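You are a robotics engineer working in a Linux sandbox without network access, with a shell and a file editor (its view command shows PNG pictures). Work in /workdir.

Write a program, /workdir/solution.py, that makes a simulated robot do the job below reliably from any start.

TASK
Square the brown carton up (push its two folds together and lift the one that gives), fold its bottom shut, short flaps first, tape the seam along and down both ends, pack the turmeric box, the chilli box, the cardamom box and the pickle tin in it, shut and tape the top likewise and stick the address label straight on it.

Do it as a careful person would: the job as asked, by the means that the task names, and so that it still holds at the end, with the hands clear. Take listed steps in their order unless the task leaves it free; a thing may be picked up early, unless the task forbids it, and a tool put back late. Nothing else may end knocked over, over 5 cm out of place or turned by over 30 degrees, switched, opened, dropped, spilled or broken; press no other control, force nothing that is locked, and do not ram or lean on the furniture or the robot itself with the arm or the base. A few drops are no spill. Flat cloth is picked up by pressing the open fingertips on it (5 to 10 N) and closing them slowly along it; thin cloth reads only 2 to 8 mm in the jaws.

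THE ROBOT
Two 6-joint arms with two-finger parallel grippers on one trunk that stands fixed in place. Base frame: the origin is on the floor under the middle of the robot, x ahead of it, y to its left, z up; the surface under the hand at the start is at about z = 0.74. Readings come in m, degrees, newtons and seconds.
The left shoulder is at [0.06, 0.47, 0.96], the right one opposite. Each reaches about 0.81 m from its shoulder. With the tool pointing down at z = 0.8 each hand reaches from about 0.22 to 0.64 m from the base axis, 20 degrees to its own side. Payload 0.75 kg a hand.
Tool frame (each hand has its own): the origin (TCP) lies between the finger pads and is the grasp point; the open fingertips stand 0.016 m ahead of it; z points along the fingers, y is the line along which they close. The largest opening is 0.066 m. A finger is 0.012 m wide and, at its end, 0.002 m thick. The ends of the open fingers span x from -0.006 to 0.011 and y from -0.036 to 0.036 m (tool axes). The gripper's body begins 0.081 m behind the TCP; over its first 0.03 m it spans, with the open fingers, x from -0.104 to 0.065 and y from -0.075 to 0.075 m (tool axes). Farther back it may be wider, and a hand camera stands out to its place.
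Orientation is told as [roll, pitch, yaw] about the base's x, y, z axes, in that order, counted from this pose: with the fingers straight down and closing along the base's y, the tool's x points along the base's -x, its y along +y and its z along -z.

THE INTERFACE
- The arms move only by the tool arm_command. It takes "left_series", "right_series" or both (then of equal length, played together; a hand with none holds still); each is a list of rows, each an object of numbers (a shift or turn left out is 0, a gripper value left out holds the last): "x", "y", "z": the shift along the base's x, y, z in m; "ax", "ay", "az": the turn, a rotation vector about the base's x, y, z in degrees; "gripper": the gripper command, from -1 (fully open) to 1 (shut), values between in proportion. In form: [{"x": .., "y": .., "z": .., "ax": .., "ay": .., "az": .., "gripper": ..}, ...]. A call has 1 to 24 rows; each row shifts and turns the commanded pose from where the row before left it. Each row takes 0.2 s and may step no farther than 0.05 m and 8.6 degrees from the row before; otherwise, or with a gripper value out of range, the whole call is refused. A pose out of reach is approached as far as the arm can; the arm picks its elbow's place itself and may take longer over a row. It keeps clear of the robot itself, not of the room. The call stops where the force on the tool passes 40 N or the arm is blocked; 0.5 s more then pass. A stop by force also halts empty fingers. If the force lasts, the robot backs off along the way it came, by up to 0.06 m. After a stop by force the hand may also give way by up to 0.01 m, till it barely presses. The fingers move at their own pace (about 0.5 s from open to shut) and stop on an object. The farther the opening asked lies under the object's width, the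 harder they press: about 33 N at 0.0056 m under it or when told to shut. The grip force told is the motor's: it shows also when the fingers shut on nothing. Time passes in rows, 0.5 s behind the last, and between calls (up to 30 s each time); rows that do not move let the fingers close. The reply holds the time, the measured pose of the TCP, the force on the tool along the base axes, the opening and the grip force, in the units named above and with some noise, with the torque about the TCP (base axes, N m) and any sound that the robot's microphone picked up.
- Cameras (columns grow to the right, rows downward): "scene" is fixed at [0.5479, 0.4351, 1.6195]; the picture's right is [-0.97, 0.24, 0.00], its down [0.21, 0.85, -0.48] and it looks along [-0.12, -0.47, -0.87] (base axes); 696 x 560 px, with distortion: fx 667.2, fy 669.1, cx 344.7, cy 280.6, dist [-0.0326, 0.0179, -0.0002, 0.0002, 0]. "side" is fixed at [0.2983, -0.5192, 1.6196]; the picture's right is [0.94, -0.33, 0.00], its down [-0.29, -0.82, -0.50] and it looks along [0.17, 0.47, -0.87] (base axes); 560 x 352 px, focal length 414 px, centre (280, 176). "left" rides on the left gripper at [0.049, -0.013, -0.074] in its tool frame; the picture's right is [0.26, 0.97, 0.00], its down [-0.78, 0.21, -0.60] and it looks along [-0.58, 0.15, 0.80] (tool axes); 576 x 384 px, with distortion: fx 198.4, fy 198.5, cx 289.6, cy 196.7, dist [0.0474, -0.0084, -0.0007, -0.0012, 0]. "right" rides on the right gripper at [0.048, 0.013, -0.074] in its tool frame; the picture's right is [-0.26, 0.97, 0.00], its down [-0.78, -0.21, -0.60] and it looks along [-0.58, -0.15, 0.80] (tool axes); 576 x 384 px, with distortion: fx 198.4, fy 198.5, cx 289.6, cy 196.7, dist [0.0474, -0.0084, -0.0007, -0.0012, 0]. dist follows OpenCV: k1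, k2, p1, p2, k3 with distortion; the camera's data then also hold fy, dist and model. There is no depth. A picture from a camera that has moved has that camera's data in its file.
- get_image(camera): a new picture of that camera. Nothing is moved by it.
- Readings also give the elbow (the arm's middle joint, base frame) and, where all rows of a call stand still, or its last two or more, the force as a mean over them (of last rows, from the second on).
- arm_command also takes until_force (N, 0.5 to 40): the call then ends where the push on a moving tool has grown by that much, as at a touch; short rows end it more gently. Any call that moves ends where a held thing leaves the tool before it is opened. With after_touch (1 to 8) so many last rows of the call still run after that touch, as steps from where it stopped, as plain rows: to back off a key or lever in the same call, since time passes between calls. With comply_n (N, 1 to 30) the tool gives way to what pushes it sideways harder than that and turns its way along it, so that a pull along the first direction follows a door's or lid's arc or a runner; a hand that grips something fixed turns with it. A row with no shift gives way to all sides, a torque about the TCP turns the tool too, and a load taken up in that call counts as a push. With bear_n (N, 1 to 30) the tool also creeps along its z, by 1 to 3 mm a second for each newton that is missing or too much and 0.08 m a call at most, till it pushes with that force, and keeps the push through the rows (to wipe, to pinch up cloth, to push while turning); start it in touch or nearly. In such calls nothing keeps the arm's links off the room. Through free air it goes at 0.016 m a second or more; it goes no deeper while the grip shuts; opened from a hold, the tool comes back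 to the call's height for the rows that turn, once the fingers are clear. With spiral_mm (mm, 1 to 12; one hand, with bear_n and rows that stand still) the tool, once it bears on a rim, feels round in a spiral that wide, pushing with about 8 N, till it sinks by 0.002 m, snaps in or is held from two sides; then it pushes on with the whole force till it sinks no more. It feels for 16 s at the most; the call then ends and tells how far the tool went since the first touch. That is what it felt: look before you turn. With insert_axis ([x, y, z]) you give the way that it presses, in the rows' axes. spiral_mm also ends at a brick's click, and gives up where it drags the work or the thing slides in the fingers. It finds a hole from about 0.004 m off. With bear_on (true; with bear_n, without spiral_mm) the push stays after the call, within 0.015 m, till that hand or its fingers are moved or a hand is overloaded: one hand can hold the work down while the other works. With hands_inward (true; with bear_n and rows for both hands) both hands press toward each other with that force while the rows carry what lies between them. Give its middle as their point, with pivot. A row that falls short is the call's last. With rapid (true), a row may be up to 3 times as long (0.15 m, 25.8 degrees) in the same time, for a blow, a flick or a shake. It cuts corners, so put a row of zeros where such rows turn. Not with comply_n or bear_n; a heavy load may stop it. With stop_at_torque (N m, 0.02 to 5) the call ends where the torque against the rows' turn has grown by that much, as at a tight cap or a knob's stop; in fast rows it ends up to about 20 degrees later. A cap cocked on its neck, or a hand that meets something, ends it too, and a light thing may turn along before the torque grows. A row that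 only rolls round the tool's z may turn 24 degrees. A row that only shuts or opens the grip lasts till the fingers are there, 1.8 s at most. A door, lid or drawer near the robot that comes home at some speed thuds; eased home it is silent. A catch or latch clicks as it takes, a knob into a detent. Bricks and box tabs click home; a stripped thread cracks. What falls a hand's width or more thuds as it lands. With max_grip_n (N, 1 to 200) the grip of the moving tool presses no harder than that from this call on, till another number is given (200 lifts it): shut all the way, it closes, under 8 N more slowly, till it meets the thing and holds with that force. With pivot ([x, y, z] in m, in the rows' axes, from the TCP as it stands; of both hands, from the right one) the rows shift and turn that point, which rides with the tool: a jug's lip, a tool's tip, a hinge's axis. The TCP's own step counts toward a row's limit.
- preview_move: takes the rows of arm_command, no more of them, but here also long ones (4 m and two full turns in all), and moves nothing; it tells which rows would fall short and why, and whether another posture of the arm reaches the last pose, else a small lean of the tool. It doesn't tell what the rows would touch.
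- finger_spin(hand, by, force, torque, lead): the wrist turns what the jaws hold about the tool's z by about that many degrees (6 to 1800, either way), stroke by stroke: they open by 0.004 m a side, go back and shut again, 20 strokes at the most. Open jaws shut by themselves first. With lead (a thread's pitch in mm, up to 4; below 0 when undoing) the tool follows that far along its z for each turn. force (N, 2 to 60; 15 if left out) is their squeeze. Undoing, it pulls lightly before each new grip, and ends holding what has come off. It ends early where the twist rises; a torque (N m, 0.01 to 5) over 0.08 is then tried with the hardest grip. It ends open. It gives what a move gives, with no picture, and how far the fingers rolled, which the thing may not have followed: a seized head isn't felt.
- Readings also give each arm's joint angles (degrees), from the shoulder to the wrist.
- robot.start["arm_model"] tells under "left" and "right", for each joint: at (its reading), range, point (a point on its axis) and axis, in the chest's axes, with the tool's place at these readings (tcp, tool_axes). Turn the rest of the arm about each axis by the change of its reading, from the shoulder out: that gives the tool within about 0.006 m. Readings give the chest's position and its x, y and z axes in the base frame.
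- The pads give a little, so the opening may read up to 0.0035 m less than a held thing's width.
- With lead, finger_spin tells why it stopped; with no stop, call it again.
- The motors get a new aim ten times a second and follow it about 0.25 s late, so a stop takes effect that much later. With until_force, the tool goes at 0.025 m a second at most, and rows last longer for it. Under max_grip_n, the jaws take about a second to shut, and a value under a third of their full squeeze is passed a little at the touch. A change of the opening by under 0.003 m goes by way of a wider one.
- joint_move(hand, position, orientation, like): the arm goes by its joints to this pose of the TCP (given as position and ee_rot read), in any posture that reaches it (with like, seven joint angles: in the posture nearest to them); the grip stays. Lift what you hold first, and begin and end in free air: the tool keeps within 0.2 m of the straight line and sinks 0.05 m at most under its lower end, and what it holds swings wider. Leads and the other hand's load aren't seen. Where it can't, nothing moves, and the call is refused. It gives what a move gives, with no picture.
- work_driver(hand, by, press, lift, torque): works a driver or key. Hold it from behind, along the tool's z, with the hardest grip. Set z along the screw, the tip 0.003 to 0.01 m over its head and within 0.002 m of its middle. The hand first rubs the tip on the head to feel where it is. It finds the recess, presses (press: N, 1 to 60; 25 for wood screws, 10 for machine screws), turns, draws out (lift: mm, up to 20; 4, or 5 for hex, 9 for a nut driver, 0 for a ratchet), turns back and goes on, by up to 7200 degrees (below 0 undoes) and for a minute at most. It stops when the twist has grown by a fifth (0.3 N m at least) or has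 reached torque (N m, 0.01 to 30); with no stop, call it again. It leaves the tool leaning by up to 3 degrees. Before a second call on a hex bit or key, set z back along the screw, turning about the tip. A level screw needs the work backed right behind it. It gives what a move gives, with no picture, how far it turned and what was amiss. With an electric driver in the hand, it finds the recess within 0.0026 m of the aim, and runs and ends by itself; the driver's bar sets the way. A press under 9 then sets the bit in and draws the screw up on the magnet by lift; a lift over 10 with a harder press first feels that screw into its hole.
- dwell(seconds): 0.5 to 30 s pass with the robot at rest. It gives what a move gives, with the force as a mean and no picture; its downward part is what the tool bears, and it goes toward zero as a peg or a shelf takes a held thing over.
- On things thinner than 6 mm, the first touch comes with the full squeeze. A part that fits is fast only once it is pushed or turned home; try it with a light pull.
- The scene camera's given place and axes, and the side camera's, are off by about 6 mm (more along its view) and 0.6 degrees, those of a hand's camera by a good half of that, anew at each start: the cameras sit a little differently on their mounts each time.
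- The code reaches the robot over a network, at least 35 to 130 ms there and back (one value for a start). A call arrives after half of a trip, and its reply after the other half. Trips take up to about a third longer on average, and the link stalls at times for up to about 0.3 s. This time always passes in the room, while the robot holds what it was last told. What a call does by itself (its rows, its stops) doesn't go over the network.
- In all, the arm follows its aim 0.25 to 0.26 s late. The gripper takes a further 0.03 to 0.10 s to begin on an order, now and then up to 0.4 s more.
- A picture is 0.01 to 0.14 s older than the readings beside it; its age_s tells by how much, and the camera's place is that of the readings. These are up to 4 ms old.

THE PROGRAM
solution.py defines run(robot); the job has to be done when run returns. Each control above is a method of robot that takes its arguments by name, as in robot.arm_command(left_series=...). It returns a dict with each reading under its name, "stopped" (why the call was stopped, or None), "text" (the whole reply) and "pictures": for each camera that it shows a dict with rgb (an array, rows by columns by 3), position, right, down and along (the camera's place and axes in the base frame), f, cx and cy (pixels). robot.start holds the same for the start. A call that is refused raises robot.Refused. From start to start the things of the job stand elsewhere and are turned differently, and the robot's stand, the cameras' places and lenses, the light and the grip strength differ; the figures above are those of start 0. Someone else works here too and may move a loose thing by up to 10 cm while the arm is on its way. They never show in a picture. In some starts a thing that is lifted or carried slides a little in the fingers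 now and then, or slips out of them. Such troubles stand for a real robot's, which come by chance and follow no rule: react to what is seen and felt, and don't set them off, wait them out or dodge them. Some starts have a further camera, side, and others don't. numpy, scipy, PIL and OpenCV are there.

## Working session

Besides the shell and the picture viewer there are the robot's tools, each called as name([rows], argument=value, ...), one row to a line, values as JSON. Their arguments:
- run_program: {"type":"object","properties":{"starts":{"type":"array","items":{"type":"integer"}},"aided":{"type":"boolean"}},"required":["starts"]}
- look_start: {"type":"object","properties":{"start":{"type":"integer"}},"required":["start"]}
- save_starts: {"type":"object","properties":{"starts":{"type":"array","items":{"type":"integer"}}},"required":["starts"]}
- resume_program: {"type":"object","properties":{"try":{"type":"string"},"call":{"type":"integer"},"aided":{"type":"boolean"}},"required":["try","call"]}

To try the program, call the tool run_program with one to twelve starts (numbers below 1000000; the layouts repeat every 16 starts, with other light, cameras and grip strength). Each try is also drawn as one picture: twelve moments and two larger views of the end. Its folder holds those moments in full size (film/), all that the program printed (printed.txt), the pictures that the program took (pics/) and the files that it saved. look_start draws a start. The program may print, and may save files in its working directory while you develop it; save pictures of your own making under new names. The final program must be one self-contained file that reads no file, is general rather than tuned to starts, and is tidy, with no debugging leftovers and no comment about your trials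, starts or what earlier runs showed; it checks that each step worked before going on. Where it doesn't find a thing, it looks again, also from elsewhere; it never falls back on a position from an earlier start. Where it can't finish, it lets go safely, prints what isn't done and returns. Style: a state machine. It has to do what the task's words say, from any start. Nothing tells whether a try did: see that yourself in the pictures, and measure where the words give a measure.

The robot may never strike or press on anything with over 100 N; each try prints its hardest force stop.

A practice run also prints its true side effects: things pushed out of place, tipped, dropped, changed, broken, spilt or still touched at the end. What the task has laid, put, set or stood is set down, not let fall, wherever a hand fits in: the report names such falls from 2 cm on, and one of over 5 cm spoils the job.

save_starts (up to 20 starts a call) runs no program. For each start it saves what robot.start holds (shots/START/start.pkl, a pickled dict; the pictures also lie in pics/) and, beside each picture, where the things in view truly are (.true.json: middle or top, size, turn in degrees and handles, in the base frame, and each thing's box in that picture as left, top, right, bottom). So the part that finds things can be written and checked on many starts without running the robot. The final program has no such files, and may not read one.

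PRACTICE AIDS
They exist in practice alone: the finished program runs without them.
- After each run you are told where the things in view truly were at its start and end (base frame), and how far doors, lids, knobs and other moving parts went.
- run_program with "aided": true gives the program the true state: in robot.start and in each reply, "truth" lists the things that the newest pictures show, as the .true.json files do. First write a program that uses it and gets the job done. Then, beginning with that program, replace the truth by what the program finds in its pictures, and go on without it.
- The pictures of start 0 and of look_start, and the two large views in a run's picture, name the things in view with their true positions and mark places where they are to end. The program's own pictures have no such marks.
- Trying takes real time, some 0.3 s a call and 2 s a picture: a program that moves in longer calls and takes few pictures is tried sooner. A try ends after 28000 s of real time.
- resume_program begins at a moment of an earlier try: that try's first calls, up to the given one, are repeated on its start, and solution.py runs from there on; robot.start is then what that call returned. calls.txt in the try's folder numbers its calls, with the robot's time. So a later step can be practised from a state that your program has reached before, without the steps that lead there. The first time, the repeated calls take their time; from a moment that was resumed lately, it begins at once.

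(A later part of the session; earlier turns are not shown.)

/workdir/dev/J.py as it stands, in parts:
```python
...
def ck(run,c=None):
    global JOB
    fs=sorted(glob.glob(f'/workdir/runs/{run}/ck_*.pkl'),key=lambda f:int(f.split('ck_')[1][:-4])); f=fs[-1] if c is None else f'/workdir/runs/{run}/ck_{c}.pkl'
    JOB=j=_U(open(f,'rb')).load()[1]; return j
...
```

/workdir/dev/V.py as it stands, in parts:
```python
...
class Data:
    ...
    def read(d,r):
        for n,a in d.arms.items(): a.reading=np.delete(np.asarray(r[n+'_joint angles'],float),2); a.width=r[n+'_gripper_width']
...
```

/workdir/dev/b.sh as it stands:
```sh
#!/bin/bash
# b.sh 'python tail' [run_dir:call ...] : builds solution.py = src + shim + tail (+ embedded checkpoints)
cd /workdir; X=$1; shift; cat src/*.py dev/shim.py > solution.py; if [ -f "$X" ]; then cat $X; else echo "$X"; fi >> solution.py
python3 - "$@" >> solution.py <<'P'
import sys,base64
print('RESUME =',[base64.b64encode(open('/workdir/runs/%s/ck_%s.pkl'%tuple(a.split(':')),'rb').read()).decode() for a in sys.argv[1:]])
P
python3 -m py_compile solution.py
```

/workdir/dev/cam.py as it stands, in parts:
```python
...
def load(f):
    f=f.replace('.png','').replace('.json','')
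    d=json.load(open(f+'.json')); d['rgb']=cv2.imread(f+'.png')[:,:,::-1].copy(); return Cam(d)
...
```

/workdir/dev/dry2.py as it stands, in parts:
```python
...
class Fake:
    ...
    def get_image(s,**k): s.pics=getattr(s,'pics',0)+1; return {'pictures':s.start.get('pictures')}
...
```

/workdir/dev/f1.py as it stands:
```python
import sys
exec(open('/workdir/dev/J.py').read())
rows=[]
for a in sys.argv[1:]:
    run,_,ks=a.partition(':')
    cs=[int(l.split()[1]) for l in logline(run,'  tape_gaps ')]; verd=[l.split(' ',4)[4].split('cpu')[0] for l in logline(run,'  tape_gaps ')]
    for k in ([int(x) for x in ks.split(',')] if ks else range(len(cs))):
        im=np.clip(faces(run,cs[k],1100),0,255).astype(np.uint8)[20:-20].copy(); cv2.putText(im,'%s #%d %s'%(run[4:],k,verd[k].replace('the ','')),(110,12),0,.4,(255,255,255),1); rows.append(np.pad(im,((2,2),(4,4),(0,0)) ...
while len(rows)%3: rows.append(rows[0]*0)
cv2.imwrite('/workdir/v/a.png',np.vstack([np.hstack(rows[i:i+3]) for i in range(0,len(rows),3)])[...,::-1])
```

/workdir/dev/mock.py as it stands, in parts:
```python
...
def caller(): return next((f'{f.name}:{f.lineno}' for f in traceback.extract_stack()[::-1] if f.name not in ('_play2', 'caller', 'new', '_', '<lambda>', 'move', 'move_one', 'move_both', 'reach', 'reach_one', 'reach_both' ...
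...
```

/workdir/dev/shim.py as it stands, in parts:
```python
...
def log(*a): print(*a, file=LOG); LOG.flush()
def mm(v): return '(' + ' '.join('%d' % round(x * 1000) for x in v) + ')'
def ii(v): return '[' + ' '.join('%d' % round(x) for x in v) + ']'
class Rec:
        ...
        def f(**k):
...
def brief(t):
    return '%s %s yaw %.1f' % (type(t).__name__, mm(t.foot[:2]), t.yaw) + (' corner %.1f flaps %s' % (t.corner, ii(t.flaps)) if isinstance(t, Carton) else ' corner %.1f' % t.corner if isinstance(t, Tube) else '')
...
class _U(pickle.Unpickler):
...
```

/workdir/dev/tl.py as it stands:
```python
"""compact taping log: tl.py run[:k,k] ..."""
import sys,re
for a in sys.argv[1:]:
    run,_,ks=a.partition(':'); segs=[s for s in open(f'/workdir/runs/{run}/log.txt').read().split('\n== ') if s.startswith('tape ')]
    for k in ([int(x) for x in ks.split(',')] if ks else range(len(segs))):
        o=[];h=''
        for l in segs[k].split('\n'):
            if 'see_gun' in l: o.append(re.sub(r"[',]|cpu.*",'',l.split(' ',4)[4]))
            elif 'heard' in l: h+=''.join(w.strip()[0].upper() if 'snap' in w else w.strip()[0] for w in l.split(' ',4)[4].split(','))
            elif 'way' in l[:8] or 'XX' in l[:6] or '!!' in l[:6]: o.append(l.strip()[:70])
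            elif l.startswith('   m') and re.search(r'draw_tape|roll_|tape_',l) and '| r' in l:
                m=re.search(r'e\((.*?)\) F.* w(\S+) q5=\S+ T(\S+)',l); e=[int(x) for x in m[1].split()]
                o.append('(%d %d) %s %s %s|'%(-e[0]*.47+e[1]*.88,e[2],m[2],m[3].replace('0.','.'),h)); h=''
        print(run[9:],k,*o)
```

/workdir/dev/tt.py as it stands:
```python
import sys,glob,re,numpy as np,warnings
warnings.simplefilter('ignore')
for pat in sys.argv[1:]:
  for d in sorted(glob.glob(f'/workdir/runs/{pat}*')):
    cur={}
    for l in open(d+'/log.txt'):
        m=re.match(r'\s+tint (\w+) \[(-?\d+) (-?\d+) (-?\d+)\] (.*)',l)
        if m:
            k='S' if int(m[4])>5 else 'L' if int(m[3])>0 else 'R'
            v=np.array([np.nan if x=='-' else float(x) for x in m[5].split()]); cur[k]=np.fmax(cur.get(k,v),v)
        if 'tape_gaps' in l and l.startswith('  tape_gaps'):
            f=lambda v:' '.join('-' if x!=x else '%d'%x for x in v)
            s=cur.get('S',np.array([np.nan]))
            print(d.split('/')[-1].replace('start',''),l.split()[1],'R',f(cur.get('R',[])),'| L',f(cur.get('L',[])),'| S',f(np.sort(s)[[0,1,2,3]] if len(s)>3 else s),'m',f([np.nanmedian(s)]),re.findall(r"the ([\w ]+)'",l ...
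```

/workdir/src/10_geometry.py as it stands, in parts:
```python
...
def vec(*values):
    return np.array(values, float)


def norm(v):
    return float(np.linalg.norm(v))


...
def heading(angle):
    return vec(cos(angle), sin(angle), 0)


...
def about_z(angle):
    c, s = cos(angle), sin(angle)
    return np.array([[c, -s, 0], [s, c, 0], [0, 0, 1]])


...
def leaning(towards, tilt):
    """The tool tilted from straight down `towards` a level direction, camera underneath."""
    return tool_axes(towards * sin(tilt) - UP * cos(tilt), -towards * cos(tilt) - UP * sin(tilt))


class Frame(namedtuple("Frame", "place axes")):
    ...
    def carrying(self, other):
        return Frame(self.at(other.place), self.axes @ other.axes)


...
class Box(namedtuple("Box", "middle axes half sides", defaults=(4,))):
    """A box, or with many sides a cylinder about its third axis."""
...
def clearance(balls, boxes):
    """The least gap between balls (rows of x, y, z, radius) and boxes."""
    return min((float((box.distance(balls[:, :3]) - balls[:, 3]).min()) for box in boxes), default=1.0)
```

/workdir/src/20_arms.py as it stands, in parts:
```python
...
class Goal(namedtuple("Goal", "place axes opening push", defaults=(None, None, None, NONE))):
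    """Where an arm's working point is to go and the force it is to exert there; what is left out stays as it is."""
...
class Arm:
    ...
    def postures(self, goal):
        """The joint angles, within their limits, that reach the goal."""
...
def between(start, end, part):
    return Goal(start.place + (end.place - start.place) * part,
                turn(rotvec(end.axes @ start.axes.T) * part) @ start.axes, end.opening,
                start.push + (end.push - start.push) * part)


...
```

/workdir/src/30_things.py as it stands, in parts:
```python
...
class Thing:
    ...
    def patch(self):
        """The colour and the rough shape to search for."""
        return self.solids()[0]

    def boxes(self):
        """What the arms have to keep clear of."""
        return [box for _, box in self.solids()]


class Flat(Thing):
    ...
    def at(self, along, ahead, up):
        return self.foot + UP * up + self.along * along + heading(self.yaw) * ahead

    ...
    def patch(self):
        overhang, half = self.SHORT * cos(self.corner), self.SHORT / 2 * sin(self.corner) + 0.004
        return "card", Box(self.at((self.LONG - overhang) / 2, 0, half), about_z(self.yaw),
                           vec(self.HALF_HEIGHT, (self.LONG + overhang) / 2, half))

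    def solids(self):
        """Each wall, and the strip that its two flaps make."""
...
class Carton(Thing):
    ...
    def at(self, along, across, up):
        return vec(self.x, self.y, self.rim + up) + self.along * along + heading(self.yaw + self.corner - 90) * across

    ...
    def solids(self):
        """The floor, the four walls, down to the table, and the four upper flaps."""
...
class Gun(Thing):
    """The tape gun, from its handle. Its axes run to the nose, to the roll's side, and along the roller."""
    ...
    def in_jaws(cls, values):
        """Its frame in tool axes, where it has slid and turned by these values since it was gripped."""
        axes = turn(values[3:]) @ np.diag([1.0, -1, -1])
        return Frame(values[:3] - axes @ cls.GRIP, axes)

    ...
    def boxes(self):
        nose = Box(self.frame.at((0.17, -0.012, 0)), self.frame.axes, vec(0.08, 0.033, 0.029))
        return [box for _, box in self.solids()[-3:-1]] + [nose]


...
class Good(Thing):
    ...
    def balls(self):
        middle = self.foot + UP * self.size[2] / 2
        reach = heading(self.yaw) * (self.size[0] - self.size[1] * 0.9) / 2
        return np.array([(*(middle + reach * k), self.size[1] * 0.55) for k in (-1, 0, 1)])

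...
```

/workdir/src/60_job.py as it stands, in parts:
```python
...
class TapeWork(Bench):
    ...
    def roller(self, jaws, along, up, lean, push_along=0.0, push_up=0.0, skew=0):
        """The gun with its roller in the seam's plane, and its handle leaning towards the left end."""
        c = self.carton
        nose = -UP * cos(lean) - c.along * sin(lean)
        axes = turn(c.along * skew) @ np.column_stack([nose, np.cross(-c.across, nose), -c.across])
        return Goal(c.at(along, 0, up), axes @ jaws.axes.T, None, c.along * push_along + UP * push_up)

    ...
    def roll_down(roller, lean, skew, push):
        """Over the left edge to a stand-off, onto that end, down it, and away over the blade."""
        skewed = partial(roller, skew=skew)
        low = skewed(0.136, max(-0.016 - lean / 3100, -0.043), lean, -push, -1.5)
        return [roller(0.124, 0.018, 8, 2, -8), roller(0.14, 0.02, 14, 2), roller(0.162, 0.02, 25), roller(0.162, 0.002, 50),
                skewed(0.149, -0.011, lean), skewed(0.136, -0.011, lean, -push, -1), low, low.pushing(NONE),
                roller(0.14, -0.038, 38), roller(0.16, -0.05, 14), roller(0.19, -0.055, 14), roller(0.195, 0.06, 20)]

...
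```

```bash
cd /workdir; python3 dev/tt.py 064; python3 dev/tl.py 064_start{16,18,20,21,23,24,26}
```

```text
064_16 244 R 10 9 7 6 6 5 | L 4 4 2 20 27 22 | S 52 55 56 56 m 57 ['left end']
064_16 348 R 20 21 18 16 14 14 | L 20 19 18 20 22 28 | S 39 39 41 44 m 55 
064_16 685 R 5 4 5 5 6 6 | L 11 12 12 15 15 14 | S 50 51 53 53 m 55 
064_17 301 R 8 8 9 11 10 12 | L 13 6 7 7 8 9 | S 52 52 53 54 m 57 
064_17 729 R 25 24 23 23 23 21 | L 7 6 4 5 7 6 | S 33 50 53 54 m 58 
064_18 237 R 6 8 6 7 10 12 | L 1 1 1 0 3 1 | S 55 55 58 59 m 62 ['left end']
064_18 401 R 35 31 31 30 28 29 | L 25 25 26 25 23 25 | S 60 61 61 62 m 64 
064_18 736 R 7 6 7 8 6 6 | L 13 12 10 12 17 26 | S 54 55 56 57 m 63 
064_19 306 R 13 12 11 13 14 14 | L 7 7 7 9 8 6 | S 54 55 56 57 m 60 
064_19 685 R 16 15 14 14 14 14 | L 9 11 8 6 8 7 | S 51 53 54 55 m 57 
064_20 279 R 6 7 10 9 11 11 | L 3 2 1 15 8 13 | S 53 54 55 56 m 59 ['left end']
064_20 378 R 14 13 10 10 12 14 | L 1 1 1 13 8 8 | S 52 55 56 56 m 59 ['left end']
064_20 540 R 38 34 35 34 32 31 | L 1 3 0 16 9 9 | S 47 56 56 57 m 60 ['left end']
064_20 616 R 17 15 12 12 11 11 | L 2 3 1 14 9 8 | S 55 55 56 57 m 59 ['left end']
064_20 713 R 9 6 6 9 9 11 | L 0 0 0 20 16 14 | S 52 53 54 54 m 58 ['left end']
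064_21 249 R 10 8 8 9 7 7 | L 1 1 0 12 11 10 | S 55 56 57 58 m 61 ['left end']
064_21 342 R 4 6 5 6 9 8 | L 1 2 3 16 14 14 | S 55 56 59 59 m 61 ['left end']
064_21 440 R 9 8 9 10 8 7 | L 1 1 0 36 34 36 | S 57 58 59 59 m 62 ['left end']
064_21 539 R 14 14 14 12 12 11 | L 37 37 39 40 40 44 | S 58 60 61 61 m 62 
064_21 897 R 5 6 6 5 6 6 | L 1 0 0 15 10 9 | S 55 55 56 56 m 58 ['left end']
064_22 307 R 12 11 9 11 9 6 | L 15 16 19 23 25 31 | S 58 59 59 59 m 62 
064_22 689 R 10 11 9 11 11 10 | L 19 21 18 16 13 14 | S 56 57 57 57 m 59 
064_23 254 R 5 5 5 5 5 5 | L 2 1 4 30 62 59 | S 60 61 61 62 m 62 ['left end']
064_23 359 R 10 9 8 8 6 5 | L 2 2 2 38 50 50 | S 57 58 60 60 m 62 ['left end']
064_23 458 R 16 16 14 11 10 8 | L 2 3 1 44 39 44 | S 59 59 59 59 m 62 ['left end']
064_23 557 R  | L 3 3 4 42 35 36 | S 57 58 59 60 m 62 ['left end']
064_25 265 R 18 17 16 16 18 18 | L 8 6 6 5 6 7 | S 60 61 61 61 m 62 
064_25 608 R 12 11 10 8 10 10 | L 17 17 16 14 11 13 | S 60 60 60 60 m 61 
064_26 282 R 16 17 16 17 15 12 | L 14 12 13 16 19 24 | S 58 59 59 59 m 61 
064_26 899 R 9 9 11 9 8 9 | L 16 15 11 13 9 10 | S 58 59 59 59 m 61 
064_27 260 R 6 7 9 8 7 7 | L 35 29 32 31 31 34 | S 54 54 54 54 m 59 
064_27 631 R 16 13 12 12 15 15 | L 25 26 23 24 25 24 | S 56 56 58 58 m 60 
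16 0 ((190 32 -3) [0 -1 0])  (1 1) 21.7 -.46 rr| (-4 6) 21.7 .18 | (0 2) 21.7 -.25 | (0 0) 21.7 -.17 rr| (0 0) 21.7 -.24 rrr| way 1 (-3 -5) 21.7 .52 r| (0 3) 21.8 .34 r| (-23 3) 21.8 .27 | (6 2) 21.8 .23 S|
16 1 ((194 32 -9) [1 -1 0])  (0 0) 19.8 -.42 rrr| (-7 5) 19.8 .18 | (0 -1) 19.8 -.25 | (0 0) 19.8 -.24 rr| (-3 0) 19.8 -.26 rrr| way 1 (-2 -5) 19.8 .43 r| (3 3) 20.8 .58 r| (-30 3) 20.7 .22 r| (9 4) 20.3 .20 S|
16 2 ((190 31 -12) [0 2 0])  (0 0) 23.3 -.31 rr| (-3 3) 21.9 .21 | (-2 1) 21.9 -.28 r| (-4 -2) 21.9 -.13 rr| (-3 -2) 21.9 -.16 rrr| way 4 (-4 0) 21.9 .39 r| (2 2) 23.3 .88 r| (-24 0) 23.5 .59 rSr| (7 0) 23.2 .22 S|
18 0 ((191 29 -12) [-1 2 0])  (2 -1) 21.6 -.42 rr| (-8 4) 21.6 .22 | (1 0) 21.6 -.15 | (1 -1) 21.6 -.04 rr| (2 -2) 21.6 -.05 rrr| way 1 (-2 -1) 21.6 .46 r| (0 4) 21.9 .24 | (-24 -5) 21.7 .30 | (11 0) 21.7 .20 S|
18 1 ((194 29 15) [-1 -7 -1])  (-2 -1) 19.7 -.44 rr| (-11 5) 19.7 .20 | (0 -2) 19.7 -.11 r| (0 -2) 19.6 -.10 rrr| (-1 -3) 19.6 -.11 rrr| way 1 (-5 -6) 19.6 .51 r| (0 4) 19.6 .35 r| (-30 1) 19.6 .19 | (10 4) 19.6 .23 S|
18 2 ((193 29 -13) [-1 2 0])  (-1 -1) 20.3 -.38 rr| (-10 3) 19.5 .20 | (1 -3) 19.5 -.11 r| (-1 -1) 19.5 -.08 rr| (0 -1) 19.5 -.10 rrr| way 4 (-6 -1) 19.5 .34 r| (1 3) 19.7 .71 r| (-29 3) 19.7 .24 | (10 2) 19.7 .24 S|
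20 0 ((192 37 -7) [0 -1 1])  (2 -2) 21.8 -.36 rr| (-7 2) 21.8 .20 | (0 -1) 21.8 -.10 | (-2 1) 21.8 -.26 rr| (-4 1) 21.8 -.34 rrr| way 0 (-4 0) 21.8 .48 r| (2 2) 21.9 .25 r| (-26 -4) 21.9 .22 | (10 1) 21.9 .19 S|
20 1 ((192 36 -7) [0 -1 1])  (-2 1) 21.7 -.33 rr| (-12 7) 21.7 .20 | (-1 -1) 21.7 -.16 r| (3 -12) 21.7 -.03 S| (1 -11) 21.5 -.02 | way 0 (-5 -3) 21.5 .43 | (2 2) 21.6 .22 | (-35 -3) 21.6 .19 | (12 3) 21.5 .18 |
20 2 ((190 37 -10) [0 0 1])  (-2 1) 21.5 -.37 rr| (-9 4) 21.5 .16 | (0 3) 21.5 -.14 | (-3 -1) 21.5 -.27 rr| (-3 -2) 21.5 -.25 rrr| way 0 (-4 -3) 21.5 .43 r| (2 3) 22.0 .32 r| (-34 1) 21.7 .20 | (10 3) 21.7 .21 S|
20 3 ((192 35 -8) [0 -1 1])  (-1 3) 21.6 -.36 rrr| (-11 8) 21.6 .17 | (0 2) 21.6 -.14 | (1 -13) 21.6 .00 rS| (1 -13) 21.5 .13 | way 0 (-4 -2) 21.5 .45 | (3 3) 21.5 .29 | (-35 -3) 21.5 .18 | (9 2) 21.6 .16 |
20 4 ((190 36 -5) [0 -1 1])  (2 2) 21.5 -.41 rr| (-8 9) 21.5 .15 | (0 2) 21.5 -.17 | (-1 -2) 21.5 -.17 rr| (0 -2) 21.5 -.27 rrr| way 0 (-2 -5) 21.5 .46 r| (1 3) 22.0 .32 r| (-34 1) 21.9 .21 | (12 7) 21.9 .20 S|
20 5
21 0 ((191 33 -17) [0 2 0])  (-2 0) 21.9 -.36 rr| (-11 6) 21.9 .17 | (0 -1) 21.9 -.11 r| (-2 -1) 21.9 -.12 rr| (-2 -1) 21.9 -.20 rrr| way 1 (-5 -2) 21.9 .46 r| (2 3) 21.6 .34 r| (-24 -2) 21.6 .28 | (11 2) 21.8 .21 S|
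21 1 ((190 36 -19) [-1 2 1])  (-2 3) 21.8 -.36 rr| (-12 5) 21.7 .18 | (0 0) 21.7 -.14 r| (1 -7) 21.0 -.04 | (-1 -7) 20.9 -.09 S| way 1 (-5 0) 20.8 .40 | (2 3) 20.8 .38 | (-32 -1) 20.8 .21 | (11 1) 20.8 .22 |
21 2 ((192 33 -20) [0 3 0])  (0 0) 21.7 -.45 rr| (-11 6) 21.7 .20 | (2 -2) 21.7 -.22 r| (0 1) 21.7 -.18 rr| (0 0) 21.7 -.24 rrr| way 1 (-2 -4) 21.7 .46 r| (1 4) 22.0 .26 r| (-34 2) 21.9 .18 | (11 4) 21.3 .26 S|
21 3 ((191 33 -26) [0 4 0])  (2 0) 19.9 -.45 rrr| (-8 6) 19.9 .16 | (0 -1) 19.9 -.21 | (-2 0) 19.9 -.20 rr| (-3 0) 19.9 -.23 rrr| way 1 (-3 -3) 19.9 .46 r| (1 3) 19.9 .41 r| (-30 -1) 19.9 .22 | (11 0) 19.9 .21 S|
21 4 ((193 32 -13) [0 0 0])  (0 0) 20.0 -.28 rrr| (-10 3) 19.7 .21 | (0 -2) 19.7 -.16 | (-2 0) 19.7 -.19 rr| (-2 0) 19.7 -.20 rrr| way 4 (-6 -3) 19.7 .40 r| (1 2) 20.1 .69 r| (-27 3) 20.2 .28 | (8 1) 20.1 .17 S|
21 5
23 0 ((190 37 -15) [0 2 1])  (0 -2) 21.7 -.40 rr| (-9 1) 21.7 .18 | (0 0) 21.7 -.19 | (-2 2) 21.7 -.20 rr| (-3 3) 21.7 -.26 rrr| way 0 (-4 0) 21.7 .40 r| (1 3) 21.7 .24 r| (-23 -4) 21.7 .26 | (9 2) 21.7 .18 S|
23 1 ((189 36 -8) [-1 0 1])  (0 0) 21.9 -.32 rrr| (-8 4) 21.9 .20 | (2 0) 21.9 -.08 | (-2 1) 21.9 -.25 rr| (-2 1) 21.9 -.17 rrr| way 0 (-4 -5) 21.9 .42 r| (1 4) 21.9 .33 r| (-31 0) 21.9 .16 | (8 2) 21.9 .21 S|
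23 2 ((191 36 -13) [0 2 1])  (0 2) 21.5 -.41 rrr| (-7 5) 21.5 .17 | (0 -1) 21.5 -.10 | (-3 2) 21.5 -.26 rr| (-3 1) 21.5 -.32 rrr| way 0 (-5 -4) 21.5 .51 r| (1 3) 21.8 .23 r| (-32 -3) 21.8 .17 | (11 4) 21.8 .23 S|
23 3 ((194 37 2) [-1 -3 1])  (0 0) 21.7 -.44 rr| (-7 4) 21.7 .21 | (0 4) 21.7 -.35 | (-2 1) 21.7 -.36 rr| (-1 2) 21.7 -.36 rrr| way 1 (-3 -4) 21.7 .49 r| (2 3) 21.8 .38 r| (-35 0) 21.8 .27 | (11 2) 21.8 .23 S|
24 0 ((193 35 -13) [0 2 1])  (0 -1) 21.8 -.45 rr| (-12 4) 21.4 .19 | (-1 2) 21.4 -.27 r| (-2 0) 21.4 -.08 rr| (-1 0) 21.4 -.11 rrr| way 0 (-3 0) 21.4 .50 r| (1 3) 22.4 .26 r| (-29 -5) 22.2 .21 S| (8 0) 21.5 .21 |
26 0 ((189 30 -18) [0 4 -1])  (-1 2) 21.8 -.39 rr| (-9 5) 21.8 .16 | (-1 2) 21.8 -.22 | (0 -1) 21.8 -.02 rr| (1 -1) 21.8 -.06 rrr| way 0 (-3 1) 21.8 .43 r| (2 3) 21.6 .30 r| (-22 -4) 21.7 .28 | (9 3) 21.7 .21 S|
26 1 ((191 32 -15) [0 3 0])  (1 2) 21.8 -.24 rr| (-6 3) 21.7 .18 | (-1 -2) 21.7 -.06 | (0 0) 21.7 -.01 S| (0 -1) 21.7 -.01 | way 4 (-6 -2) 21.7 .32 | (0 2) 22.0 .57 | (-15 2) 21.9 .49 | (7 5) 21.8 .18 |
26 2 ((191 31 -18) [0 4 0])  (0 2) 22.0 -.20 rr| (-7 3) 21.7 .18 | (1 -2) 21.7 -.03 | (-1 0) 21.7 -.06 S| (0 0) 21.6 -.00 | way 4 (-6 2) 21.6 .36 | (1 2) 22.4 .59 | (-12 -2) 22.2 .59 | (10 1) 21.7 .20 |
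26 3 ((191 31 -20) [0 4 -1])  (3 1) 19.7 -.21 rrr| (-7 3) 19.7 .19 | (0 -1) 19.7 -.05 | (-2 0) 19.7 -.01 rr| (-2 0) 19.7 -.06 rrr| way 4 (-3 3) 19.8 .38 r| (2 1) 19.7 .90 r| (-10 -1) 20.1 .63 rSr| (6 2) 20.1 .18 S|
```

```bash
cd /workdir && python3 dev/f1.py 064_start16 064_start18 064_start20 064_start21 064_start23 064_start26
```

```text
(no output)
```

View /workdir/v/a.png

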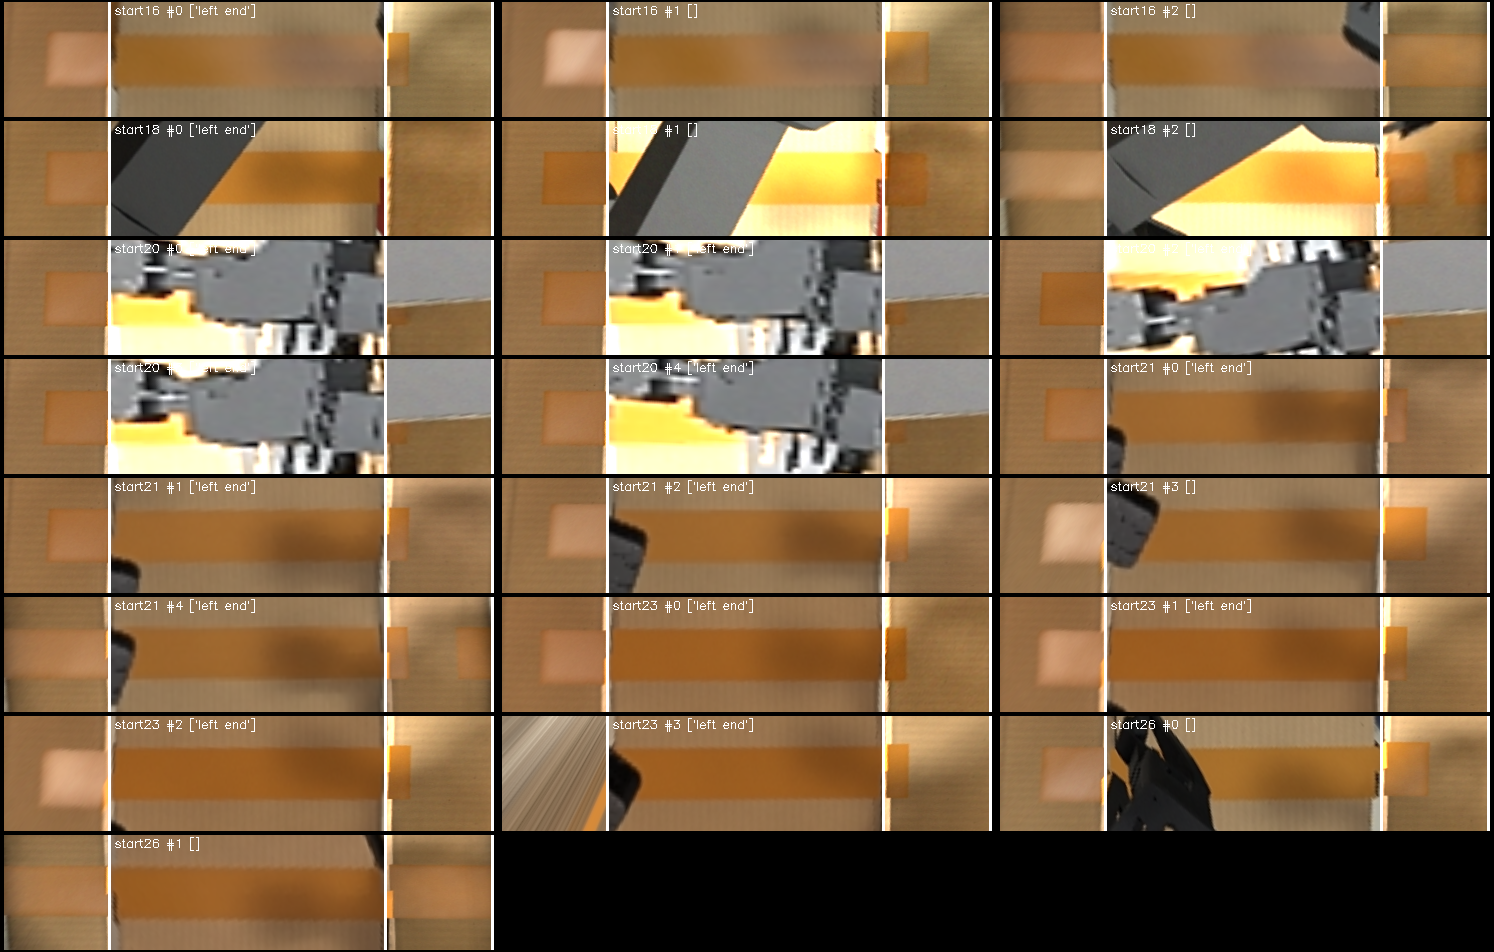

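```bash
cd /workdir && python3 dev/tl.py 060_start{1,4,11,38,44,46} 064_start{17,19,22,25,27} | sed 's/ ((.*way/ way/'; cat dev/cm.py; python3 dev/cm.py 060_start{1,4,11,38,44,46} 064_start{17,19,23,25}; sed -n '/^== tape/,/^== check/p' runs/064_start23/log.txt | head -36 | grep -A14 hold_bes | cut -c1-170
```

```text
1 0 way 0 (-8 -2) 21.5 .45 r| (3 3) 21.9 .45 r| (-14 -1) 22.2 .28 r| (10 1) 21.7 .20 S|
1 1 way 4 (-8 3) 21.9 .35 r| (2 1) 23.1 .62 r| (-13 1) 23.4 .58 Sr| (10 2) 22.2 .20 S|
4 0 way 0 (-4 -3) 22.1 .41 r| (2 1) 22.2 .46 r| (-4 0) 22.2 .31 r| (11 2) 22.1 .17 S|
4 1 way 4 (-5 -1) 21.8 .36 r| (3 0) 24.6 .67 r| (-17 0) 24.9 .67 Sr| (9 2) 22.1 .16 S|
11 0 way 0 (-2 2) 21.7 .47 | (4 2) 21.5 .39 r| (-10 -1) 21.5 .38 r| (9 4) 21.5 .22 S|
11 1 way 4 (-7 2) 21.6 .37 r| (2 0) 22.5 .73 r| (-6 2) 22.9 .67 rSr| (8 4) 22.9 .22 rS|
38 0 way 0 (-2 -4) 21.8 .48 r| (3 1) 21.8 .33 r| (-9 1) 21.8 .32 r| (9 6) 21.8 .23 S|
38 1 way 4 (-8 2) 21.6 .35 r| (0 -1) 22.4 .59 r| (-11 0) 22.8 .61 | (9 1) 22.2 .19 S|
44 0 way 1 (-3 -3) 19.9 .43 r| (3 1) 19.9 .58 r| (-4 2) 19.9 .45 r| (11 4) 19.9 .26 S|
44 1 way 4 (-7 -3) 19.9 .37 r| (0 1) 19.9 .72 r| (-1 4) 19.9 .67 r| (11 3) 19.9 .22 S|
46 0 way 0 (-4 -4) 21.7 .48 r| (2 2) 21.7 .44 r| (-4 -1) 21.7 .31 r| (12 5) 21.7 .25 S|
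46 1 way 4 (-6 0) 21.7 .36 r| (1 0) 22.1 .64 r| (-9 -1) 22.5 .62 | (9 -2) 21.8 .28 S|
17 0 way 0 (-5 -1) 21.6 .45 r| (0 3) 21.9 .28 r| (-19 -3) 21.8 .29 | (11 3) 21.8 .20 S|
17 1 way 4 (-4 -3) 19.7 .35 r| (0 2) 20.2 .74 r| (-4 2) 20.2 .68 r| (5 3) 20.2 .17 S|
19 0 way 1 (-4 2) 21.4 .47 r| (3 3) 22.8 .41 r| (-25 -1) 22.7 .35 | (10 2) 21.0 .18 S|
19 1 way 4 (-5 3) 21.6 .38 r| (1 2) 22.2 .74 r| (-12 -2) 23.1 .68 | (8 1) 21.8 .21 S|
22 0 way 0 (-5 -4) 21.8 .43 r| (0 4) 21.8 .17 r| (-22 -5) 21.8 .27 | (10 2) 21.8 .24 S|
22 1 way 4 (-8 -1) 21.7 .38 r| (1 2) 21.9 .64 r| (-6 1) 22.0 .64 rSr| (11 3) 21.5 .19 S|
25 0 way 0 (-5 -3) 21.9 .47 r| (0 6) 21.6 .35 r| (-22 -5) 21.5 .30 | (13 1) 21.5 .18 S|
25 1 way 4 (-4 -5) 21.9 .39 r| (2 5) 21.7 .69 r| (-4 4) 22.1 .56 r| (9 4) 21.8 .23 S|
27 0 way 1 (-5 0) 21.9 .50 r| (1 4) 21.7 .43 r| (-24 -4) 21.7 .30 | (10 1) 22.0 .18 S|
27 1 way 4 (-6 2) 19.6 .38 r| (2 2) 20.3 .72 r| (-4 2) 20.3 .77 rSr| (7 0) 20.3 .23 S|
"""carton's seen shift (along, across, yaw) during each taping, and left hand's error while holding"""
import sys,re,numpy as np
for run in sys.argv[1:]:
    L=open(f'/workdir/runs/{run}/log.txt').read().split('== tape ')[1:]; o=[]
    for seg in L:
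        if 'tape_gaps' not in seg or 'way ' not in seg: continue
        a,b=seg.split('\n  way ',1); P=r'see \d+ carton .*?Carton \((\S+) (\S+)\) yaw (\S+)'
        p,q=np.array(re.findall(P,a)[-1],float),np.array(re.findall(P,b)[0],float); y=np.radians(p[2]); d=q-p
        e=np.array(re.findall(r'hold_beside\S+ \| l .*? e\((.*?)\)',a)[-1].split(),float)
        o.append('%s al %d ac %d yaw %.1f L(%d %d %d)'%(p.round().astype(int).tolist(),-d[0]*np.sin(y)+d[1]*np.cos(y),d[0]*np.cos(y)+d[1]*np.sin(y),d[2],-e[0]*np.sin(y)+e[1]*np.cos(y),e[0]*np.cos(y)+e[1]*np.sin(y),e[2]))
    print(run,' ; '.join(o))
060_start1 [421, -189, 27] al -1 ac 3 yaw 1.3 L(0 -1 1) ; [436, -187, 26] al 2 ac 1 yaw 0.2 L(1 0 1)
060_start4 [433, -185, 26] al -4 ac 0 yaw 1.2 L(1 -1 1) ; [436, -189, 26] al 0 ac 0 yaw 0.2 L(2 3 0)
060_start11 [415, -192, 28] al -13 ac 1 yaw 2.8 L(3 0 1) ; [437, -189, 26] al 1 ac 0 yaw 0.0 L(0 -1 0)
060_start38 [417, -184, 28] al -8 ac 2 yaw 2.0 L(1 0 1) ; [437, -192, 24] al 0 ac 0 yaw 0.4 L(-1 -2 0)
060_start44 [410, -184, 29] al -5 ac 1 yaw 1.1 L(0 -1 2) ; [437, -183, 25] al 0 ac 0 yaw 0.2 L(0 0 1)
060_start46 [412, -186, 25] al -2 ac 2 yaw 1.5 L(1 4 2) ; [437, -187, 26] al 1 ac 0 yaw 0.2 L(0 0 0)
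064_start17 [418, -191, 28] al 10 ac 40 yaw 14.4 L(0 1 3) ; [435, -189, 25] al 11 ac 25 yaw 11.1 L(0 0 2)
064_start19 [412, -191, 27] al 12 ac 30 yaw 7.0 L(3 0 3) ; [434, -189, 26] al 7 ac 29 yaw 12.7 L(2 3 2)
   m 222 hold_beside_seam:1878 | l (431 -49 957) e(2 6 0) F[-10 7 0] w10.4 q5=65 T-0.07
   m 224 hold_beside_seam:1880 | l (435 -78 936) e(-1 1 2) F[-1 4 19] w8.5 q5=65 T-0.08
  heard 225 rip, rip, rip
   m 225 draw_tape:1904 | r (378 -103 942) e(6 -1 3) F[-1 -6 10] w21.7 q5=-43 T-0.26
  way 0
  heard 226 rip
   m 226 draw_tape:1906 | r (353 -62 911) e(3 -4 0) F[-1 -11 0] w21.7 q5=-62 T0.40
  heard 228 rip
   m 228 draw_tape:1908 | l (436 -78 936) e(-1 1 3) F[-2 -1 18] w9.3 q5=65 T0.06 | r (368 -82 908) e(12 -12 -3) F[0 15 -10] w21.7 q5=-64 T0.24
   m 229 draw_tape:1910 | r (370 -89 875) e(14 -19 -4) F[-3 -7 0] w21.7 q5=-66 T0.26
  heard 230 snap
   m 231 draw_tape:1911 | r (327 -7 984) e(-4 9 2) F[1 2 -8] w21.7 q5=-53 T0.18
   m 232 draw_tape:1913 | l (464 3 983) e(0 -3 4) F[13 -8 -1] w10.1 q5=73 T-0.03
   m 241 put_gun_back:1784 | r (522 -649 770) e(-5 0 -1) F[0 0 0] w21.7 q5=64 T-0.14
   m 242 put_gun_back:1787 | r (521 -648 760) e(-6 1 -2) F[2 -1 5] w21.7 q5=62 T-0.02
   m 243 put_gun_back:1788 | r (519 -648 756) e(-7 1 -5) F[0 1 2] w49.6 q5=62 T0.08Traceback (most recent call last):
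  File "/workdir/dev/cm.py", line 8, in <module>
    p,q=np.array(re.findall(P,a)[-1],float),np.array(re.findall(P,b)[0],float); y=np.radians(p[2]); d=q-p
                                                     ~~~~~~~~~~~~~~~^^^
IndexError: list index out of range
```

```bash
cd /workdir && grep '^== tape' runs/064_start{23,17,24,26}/log.txt; cat > dev/x24.py <<'E'
# true carton pose after each move of the taping
@patch(Body,'move')
def _(do,b,*a,**k):
    try: return do()
    finally:
        if 'draw_tape' in [f.name for f in traceback.extract_stack()] and not caller().startswith('correct'):
            b.robot.truth={}; b.robot.get_image(camera='scene'); T=b.robot.truth
            log('     TRUE',*['%s %s %s'%(''.join(w[0] for w in n.split()),mm(t['centre']),t.get('yaw')) for n,t in T.items() if n in ('brown carton','brown carton left wall','brown carton right wall')])
STOP = lambda j,n,k: n in ('check_tape','recover')
E
dev/b.sh dev/x24.py 064_start23:$(grep -m1 '^== tape' runs/064_start23/log.txt | cut -d' ' -f4)
```

```text
runs/064_start23/log.txt:== tape call 190 t 296.7 cpu 29
runs/064_start23/log.txt:== tape call 292 t 465.3 cpu 41
runs/064_start23/log.txt:== tape call 396 t 637.7 cpu 54
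runs/064_start23/log.txt:== tape call 495 t 804.4 cpu 68
runs/064_start17/log.txt:== tape call 239 t 345.6 cpu 41
runs/064_start17/log.txt:== tape call 633 t 904.7 cpu 79
runs/064_start24/log.txt:== tape call 200 t 298.0 cpu 28
runs/064_start26/log.txt:== tape call 218 t 339.0 cpu 45
runs/064_start26/log.txt:== tape call 577 t 841.2 cpu 74
runs/064_start26/log.txt:== tape call 709 t 1042.4 cpu 98
runs/064_start26/log.txt:== tape call 837 t 1237.2 cpu 121
```

resume_program(try="064_start23", call=190, aided=true)

```text
start 23: the program ran to its end; ended at 404 s after 66 calls; force stops 0; side effects: none; picture: runs/065_start23/film.png
truly, at the start (base frame, m): brown carton middle [0.501, -0.207, 0.742], turned -101.0 degrees; turmeric box middle [0.395, 0.243, 0.757], turned 103.0 degrees; brown carton inside top [0.457, -0.198, 0.828], turned -101.0 degrees; chilli box middle [0.371, 0.132, 0.757], turned 26.0 degrees; cardamom box middle [0.398, 0.026, 0.755], turned -151.0 degrees; pickle tin middle [0.555, -0.014, 0.761], turned -155.0 degrees; address label middle [0.576, 0.165, 0.815], turned -108.0 degrees; brown carton left bottom flap middle [0.42, -0.155, 0.749], turned to 0.0 degrees (shut 90.0, open 0.0); brown carton front bottom flap middle [0.409, -0.188, 0.742], turned to 0.0 degrees (shut 90.0, open 0.0); brown carton left wall middle [0.508, -0.173, 0.749], turned to 2.0 degrees (shut 90.0, open 0.0); brown carton back bottom flap middle [0.375, -0.355, 0.752], turned to 0.0 degrees (shut 90.0, open 0.0); brown carton left top flap middle [0.596, -0.19, 0.749], turned to 0.0 degrees (shut 90.0, open 0.0); brown carton back wall middle [0.467, -0.374, 0.752], turned to 178.0 degrees (shut 90.0, open 0.0); brown carton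 front top flap middle [0.593, -0.226, 0.742], turned to 0.0 degrees (shut 90.0, open 0.0); label feeder middle [0.601, 0.157, 0.777], turned -108.0 degrees; brown carton back top flap middle [0.559, -0.392, 0.752], turned to 0.0 degrees (shut 90.0, open 0.0)
truly, at the end (base frame, m): brown carton middle [0.385, -0.224, 0.876], turned -49.0 degrees; turmeric box middle [0.395, 0.243, 0.757], turned 103.0 degrees; brown carton inside top [0.45, -0.166, 0.921], turned -49.0 degrees; chilli box middle [0.371, 0.132, 0.757], turned 26.0 degrees; cardamom box middle [0.484, 0.266, 0.755], turned -120.0 degrees; pickle tin middle [0.625, -0.043, 0.761], turned -144.0 degrees; address label middle [0.576, 0.165, 0.815], turned -108.0 degrees; red tape gun middle [0.563, -0.634, 0.769], turned -4.0 degrees; brown carton right wall middle [0.532, -0.259, 0.876], turned to 88.9 degrees (shut 90.0, open 0.0); brown carton right top flap middle [0.531, -0.259, 0.787], turned to 0.3 degrees (shut 90.0, open 0.0); brown carton right bottom flap middle [0.503, -0.226, 0.923], turned to 90.7 degrees (shut 90.0, open 0.0); brown carton front top flap middle [0.385, -0.224, 0.783], turned to 0.0 degrees (shut 90.0, open 0.0)
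truly, parts that move: brown carton left bottom flap turns from 90 (shut) to 0 (open) degrees: 0 at the start, 0 to 94.2 on the way, 90 at the end; brown carton front bottom flap turns from 90 (shut) to 0 (open) degrees: 0 at the start, -0.5 to 90.3 on the way, 90.2 at the end; brown carton left wall turns from 90 (shut) to 0 (open) degrees: 2 at the start, 2 to 135 on the way, 88.9 at the end; brown carton back bottom flap turns from 90 (shut) to 0 (open) degrees: 0 at the start, -0.9 to 90.3 on the way, 90.2 at the end; brown carton left top flap turns from 90 (shut) to 0 (open) degrees: 0 at the start, 0 to 0 on the way, -0 at the end; brown carton back wall turns from 90 (shut) to 0 (open) degrees: 178 at the start, 45 to 178 on the way, 91.1 at the end; brown carton front top flap turns from 90 (shut) to 0 (open) degrees: 0 at the start, -0.6 to 2.5 on the way, 0 at the end; brown carton back top flap turns from 90 (shut) to 0 (open) degrees: 0 at the start, -1.7 to 2 on the way, 2 at the end
halted
```

```bash
cd /workdir; grep -A40 'see_gun' runs/065_start23/log.txt | grep -v heard | cut -c1-175
```

```text
  see_gun_in_hand 208 ('(190 36 -12)', '[-1 1 1]') cpu 0.1
   a 211 draw_tape:1886 r (485 -337 881) e(0 -1 1) [-22 41 116 -42 -72 94] 6.6s
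  see 215 carton moved 0.7 Carton (416 -192) yaw 25.9 corner 90.4 flaps [88 91 91 89] sup 0.78 n 401 doubt (3 4) cpu 0.1  | true (332 -226 877) y-64.0 t90 bbf=90 fbf=90 lbf=90
   m 216 draw_tape:1889 | r (472 -308 951) e(0 -1 -2) F[6 -3 -12] w21.6 q5=-65 T-0.36
     TRUE bc (332 -225 877) -64.0 bclw (358 -79 876) None
   m 218 draw_tape:1896 | r (465 -296 958) e(3 -9 4) F[9 1 -4] w21.6 q5=-21 T0.18
     TRUE bc (332 -225 877) -64.0 bclw (358 -79 876) None
   m 221 draw_tape:1898 | r (463 -284 940) e(3 1 0) F[4 0 13] w21.6 q5=-26 T-0.15
     TRUE bc (332 -226 876) -64.0 bclw (358 -80 876) None
   m 223 draw_tape:1902 | r (427 -205 941) e(5 0 1) F[-2 -6 11] w21.6 q5=-30 T-0.19
     TRUE bc (332 -226 876) -64.0 bclw (358 -80 876) None
   m 225 hold_beside_seam:1878 | l (434 -49 956) e(5 6 -1) F[-11 6 1] w10.2 q5=65 T-0.06
     TRUE bc (332 -226 876) -64.0 bclw (358 -80 876) None
   m 228 hold_beside_seam:1880 | l (435 -78 936) e(-1 1 3) F[-3 5 19] w8.9 q5=66 T-0.02
     TRUE bc (331 -226 876) -64.0 bclw (357 -80 876) None
   m 230 draw_tape:1904 | r (377 -101 941) e(5 0 1) F[0 -6 11] w21.6 q5=-43 T-0.21
     TRUE bc (331 -226 876) -64.0 bclw (357 -80 876) None
  way 0
   m 232 draw_tape:1906 | r (355 -62 905) e(5 -4 -6) F[0 -11 0] w21.6 q5=-62 T0.45
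     TRUE bc (331 -226 876) -64.0 bclw (357 -80 876) None
   m 236 draw_tape:1908 | l (437 -77 936) e(0 2 3) F[3 -5 18] w9.2 q5=66 T-0.02 | r (369 -85 909) e(12 -15 -3) F[0 14 -10] w21.7 q5=-64 T0.26
     TRUE bc (383 -250 879) -47.0 bclw (365 -102 876) None
   m 238 draw_tape:1910 | r (370 -88 877) e(14 -18 -2) F[-2 -6 2] w21.5 q5=-65 T0.24
     TRUE bc (383 -249 879) -47.0 bclw (365 -102 876) None
   m 241 draw_tape:1911 | r (327 -8 982) e(-3 8 0) F[0 2 -9] w21.5 q5=-53 T0.23
     TRUE bc (383 -249 879) -47.0 bclw (365 -102 876) None
   m 243 draw_tape:1913 | l (463 4 980) e(0 -2 1) F[10 -7 -2] w10.7 q5=74 T0.02
     TRUE bc (385 -224 876) -49.0 bclw (371 -76 876) None
   m 253 put_gun_back:1784 | r (521 -650 770) e(-6 0 -1) F[1 1 1] w21.5 q5=64 T-0.09
   m 254 put_gun_back:1787 | r (520 -649 760) e(-7 0 -1) F[-6 3 7] w21.5 q5=62 T-0.10
   m 255 put_gun_back:1788 | r (519 -649 756) e(-8 0 -5) F[0 0 3] w49.7 q5=62 T-0.06
   m 256 put_gun_back:1789 | r (522 -650 828) e(-5 -1 -4) F[0 0 -5] w49.7 q5=71 T0.07
== check_tape call 256 t 403.4 cpu 3
== END call 256 t 403.4
```

```bash
cd /workdir; cat > dev/gh.py <<'E'
import sys; sys.argv=sys.argv[:1]
exec(open('/workdir/dev/J.py').read())
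def ratio(al,ac):
    a,c=al/.117,ac/.087; P=np.array([(.117,-.087),(-.117,.087),(.117,.087),(-.117,-.087)])
    N=np.array([(1-c)/2,(1-a)/2,(a+c)/2,0]) if a+c>1 else np.array([1+a-c,1-a+c,1+a+c,1-a-c])/4
    return N@np.linalg.norm(P-(al,ac),axis=1)/ac
def gunway(j,SL,way=None):
    c,R=j.carton,j.right; jaws=Gun.in_jaws(np.zeros(6)); R.point=jaws.at(Gun.ROLLER); roller=partial(j.roller,jaws)
    way=[roller(a,.018,7) for a in (.05,.1)]+(way(roller) if way else j.roll_down(roller,*SL,6)); S=[]
    for a,b in zip(way,way[1:]):
        s=[]
        for p in np.linspace(0,1,4):
            G=between(a,b,p); f=Frame(G.place-G.axes@R.point,G.axes).carrying(jaws)
            s+=[x for _,x in Gun(0,0,0,0).solids(f)[1:]]+[Box(f.at((.11,.01,-.028)),f.axes,vec(.05,.04,.002)),Box(f.at((.2,-.02,-.028)),f.axes,vec(.045,.022,.002))]
        S.append(s)
    return S
def hand(j,tilt,roll,al,ac,op=.01,margin=.012):
    c,L=j.carton,j.left
    for slant in range(10,80,2):
        ax=leaning(-heading(c.yaw+slant),tilt)@about_z(roll)
        if any(q[4]>20 for q in L.postures(Goal(c.at(al-margin,ac,0),ax))): break
    else: return None
    q=[q for q in L.postures(Goal(c.at(al,ac,.008),ax)) if q[4]>0]
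    return q and (slant,q[0],L.balls(q[0],op))
def dry(n,k):
    l=[l for l in open(f'/tmp/dry/{n}/log.txt') if l.startswith('== tape')][k]
    return _U(open(f'/tmp/dry/{n}/ck_{l.split()[3]}.pkl','rb')).load()[1]
E
cat > /tmp/t.py <<'E'
exec(open('/workdir/dev/gh.py').read())
for j,SL in ((ck('064_start23',190),(92,0)),(ck('064_start26',577),(80,8))):
    S=gunway(j,SL); c=j.carton; print(brief(c))
    for h in ((63,0,.075,.064),(63,-40,.092,.068),(63,-40,.075,.05),(63,-40,.092,.05),(50,-40,.092,.05),(50,-60,.092,.05)):
        r=hand(j,*h)
        if r: print(h,'ratio %.2f'%ratio(*h[2:]),r[0],ii(r[1]),ii([clearance(r[2],s)*1000 for s in S]))
    A=sum(S,[]); res=[]
    for tilt,roll,al,ac in product((35,42,49,56,63,70),(0,-20,-40,-60,-80,-100,20,40,60,90),(.04,.05,.06,.07,.08,.09,.1),(.045,.05,.055,.06,.065)):
        r=hand(j,tilt,roll,al,ac)
        if r:
            B=r[2]; cc=clearance(B[np.linalg.norm(B[:,:3]-c.at(al,ac,0),axis=1)>.03],c.boxes())
            if cc>.004: res.append((clearance(B,A),ratio(al,ac),tilt,roll,al,ac,r[0],cc))
    best=0
    for r in sorted(res,key=lambda r:-r[0]):
        if r[1]>best and r[0]>.008: best=r[1]; print('  gap %d ratio %.2f'%(r[0]*1000,r[1]),r[2:7],'%d'%(r[7]*1000))
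E
OMP_NUM_THREADS=1 python3 /tmp/t.py
```

```text
Carton (415 -192) yaw 25.9 corner 90.2 flaps [88 91 90 90]
(63, 0, 0.075, 0.064) ratio 1.38 48 [41 56 43 64 63 -87] [26 26 27 34 39 39 45 45 48 39 35 35 39]
(63, -40, 0.092, 0.068) ratio 0.94 44 [40 56 44 65 68 -50] [30 30 30 32 42 43 39 39 43 39 36 36 41]
(63, -40, 0.075, 0.05) ratio 1.99 46 [42 57 42 64 64 -47] [12 12 13 22 28 31 31 31 43 28 23 23 28]
(63, -40, 0.092, 0.05) ratio 1.65 42 [41 56 44 65 69 -50] [13 13 13 15 26 28 25 25 33 27 19 19 27]
(50, -40, 0.092, 0.05) ratio 1.65 48 [45 52 44 48 65 -35] [11 11 11 11 11 11 23 23 33 11 11 11 11]
(50, -60, 0.092, 0.05) ratio 1.65 48 [44 52 44 48 65 -15] [11 11 11 13 18 22 23 23 36 18 17 17 18]
  gap 31 ratio 0.88 (70, 60, 0.1, 0.065, 38) 6
  gap 30 ratio 1.08 (70, 60, 0.09, 0.065, 42) 4
  gap 28 ratio 1.26 (70, -20, 0.08, 0.065, 44) 4
  gap 28 ratio 1.43 (63, -100, 0.07, 0.065, 50) 4
  gap 28 ratio 1.58 (63, -100, 0.06, 0.065, 54) 4
  gap 27 ratio 1.70 (63, -100, 0.05, 0.065, 56) 4
  gap 23 ratio 1.77 (63, -100, 0.06, 0.06, 52) 4
  gap 21 ratio 1.80 (63, -100, 0.04, 0.065, 60) 4
  gap 19 ratio 1.90 (63, 0, 0.05, 0.06, 56) 4
  gap 16 ratio 1.99 (63, 0, 0.06, 0.055, 52) 4
  gap 16 ratio 2.13 (63, 0, 0.05, 0.055, 54) 4
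  gap 11 ratio 2.25 (63, 0, 0.06, 0.05, 50) 4
  gap 11 ratio 2.40 (63, 0, 0.05, 0.05, 54) 4
Carton (438 -189) yaw 24.4 corner 92.8 flaps [89 91 91 92]
(63, 0, 0.075, 0.064) ratio 1.38 58 [41 60 52 72 52 -97] [25 25 25 20 20 14 10 7 10 10 20 20 20]
(63, -40, 0.092, 0.068) ratio 0.94 54 [39 59 53 71 57 -60] [29 29 29 30 34 26 24 24 29 27 34 34 34]
(63, -40, 0.075, 0.05) ratio 1.99 56 [42 60 51 72 53 -57] [11 11 11 13 13 11 8 8 22 6 13 13 13]
(63, -40, 0.092, 0.05) ratio 1.65 52 [40 59 53 71 57 -60] [11 11 11 14 19 12 9 9 17 12 18 18 19]
(50, -40, 0.092, 0.05) ratio 1.65 52 [43 59 45 52 59 -42] [11 11 7 6 6 6 10 10 22 5 6 6 6]
(50, -60, 0.092, 0.05) ratio 1.65 52 [43 59 45 52 59 -22] [10 10 10 12 14 15 11 9 12 12 14 14 14]
  gap 26 ratio 0.88 (70, -100, 0.1, 0.065, 52) 6
  gap 23 ratio 1.08 (56, -60, 0.09, 0.065, 54) 7
  gap 21 ratio 1.25 (63, 20, 0.09, 0.06, 52) 5
  gap 16 ratio 1.26 (56, -60, 0.08, 0.065, 58) 5
  gap 16 ratio 1.43 (56, -60, 0.07, 0.065, 60) 5
  gap 16 ratio 1.46 (63, 20, 0.09, 0.055, 52) 6
  gap 11 ratio 1.49 (63, 20, 0.1, 0.05, 48) 9
  gap 11 ratio 1.61 (56, -60, 0.07, 0.06, 60) 5
  gap 11 ratio 1.69 (63, 20, 0.09, 0.05, 52) 6
```

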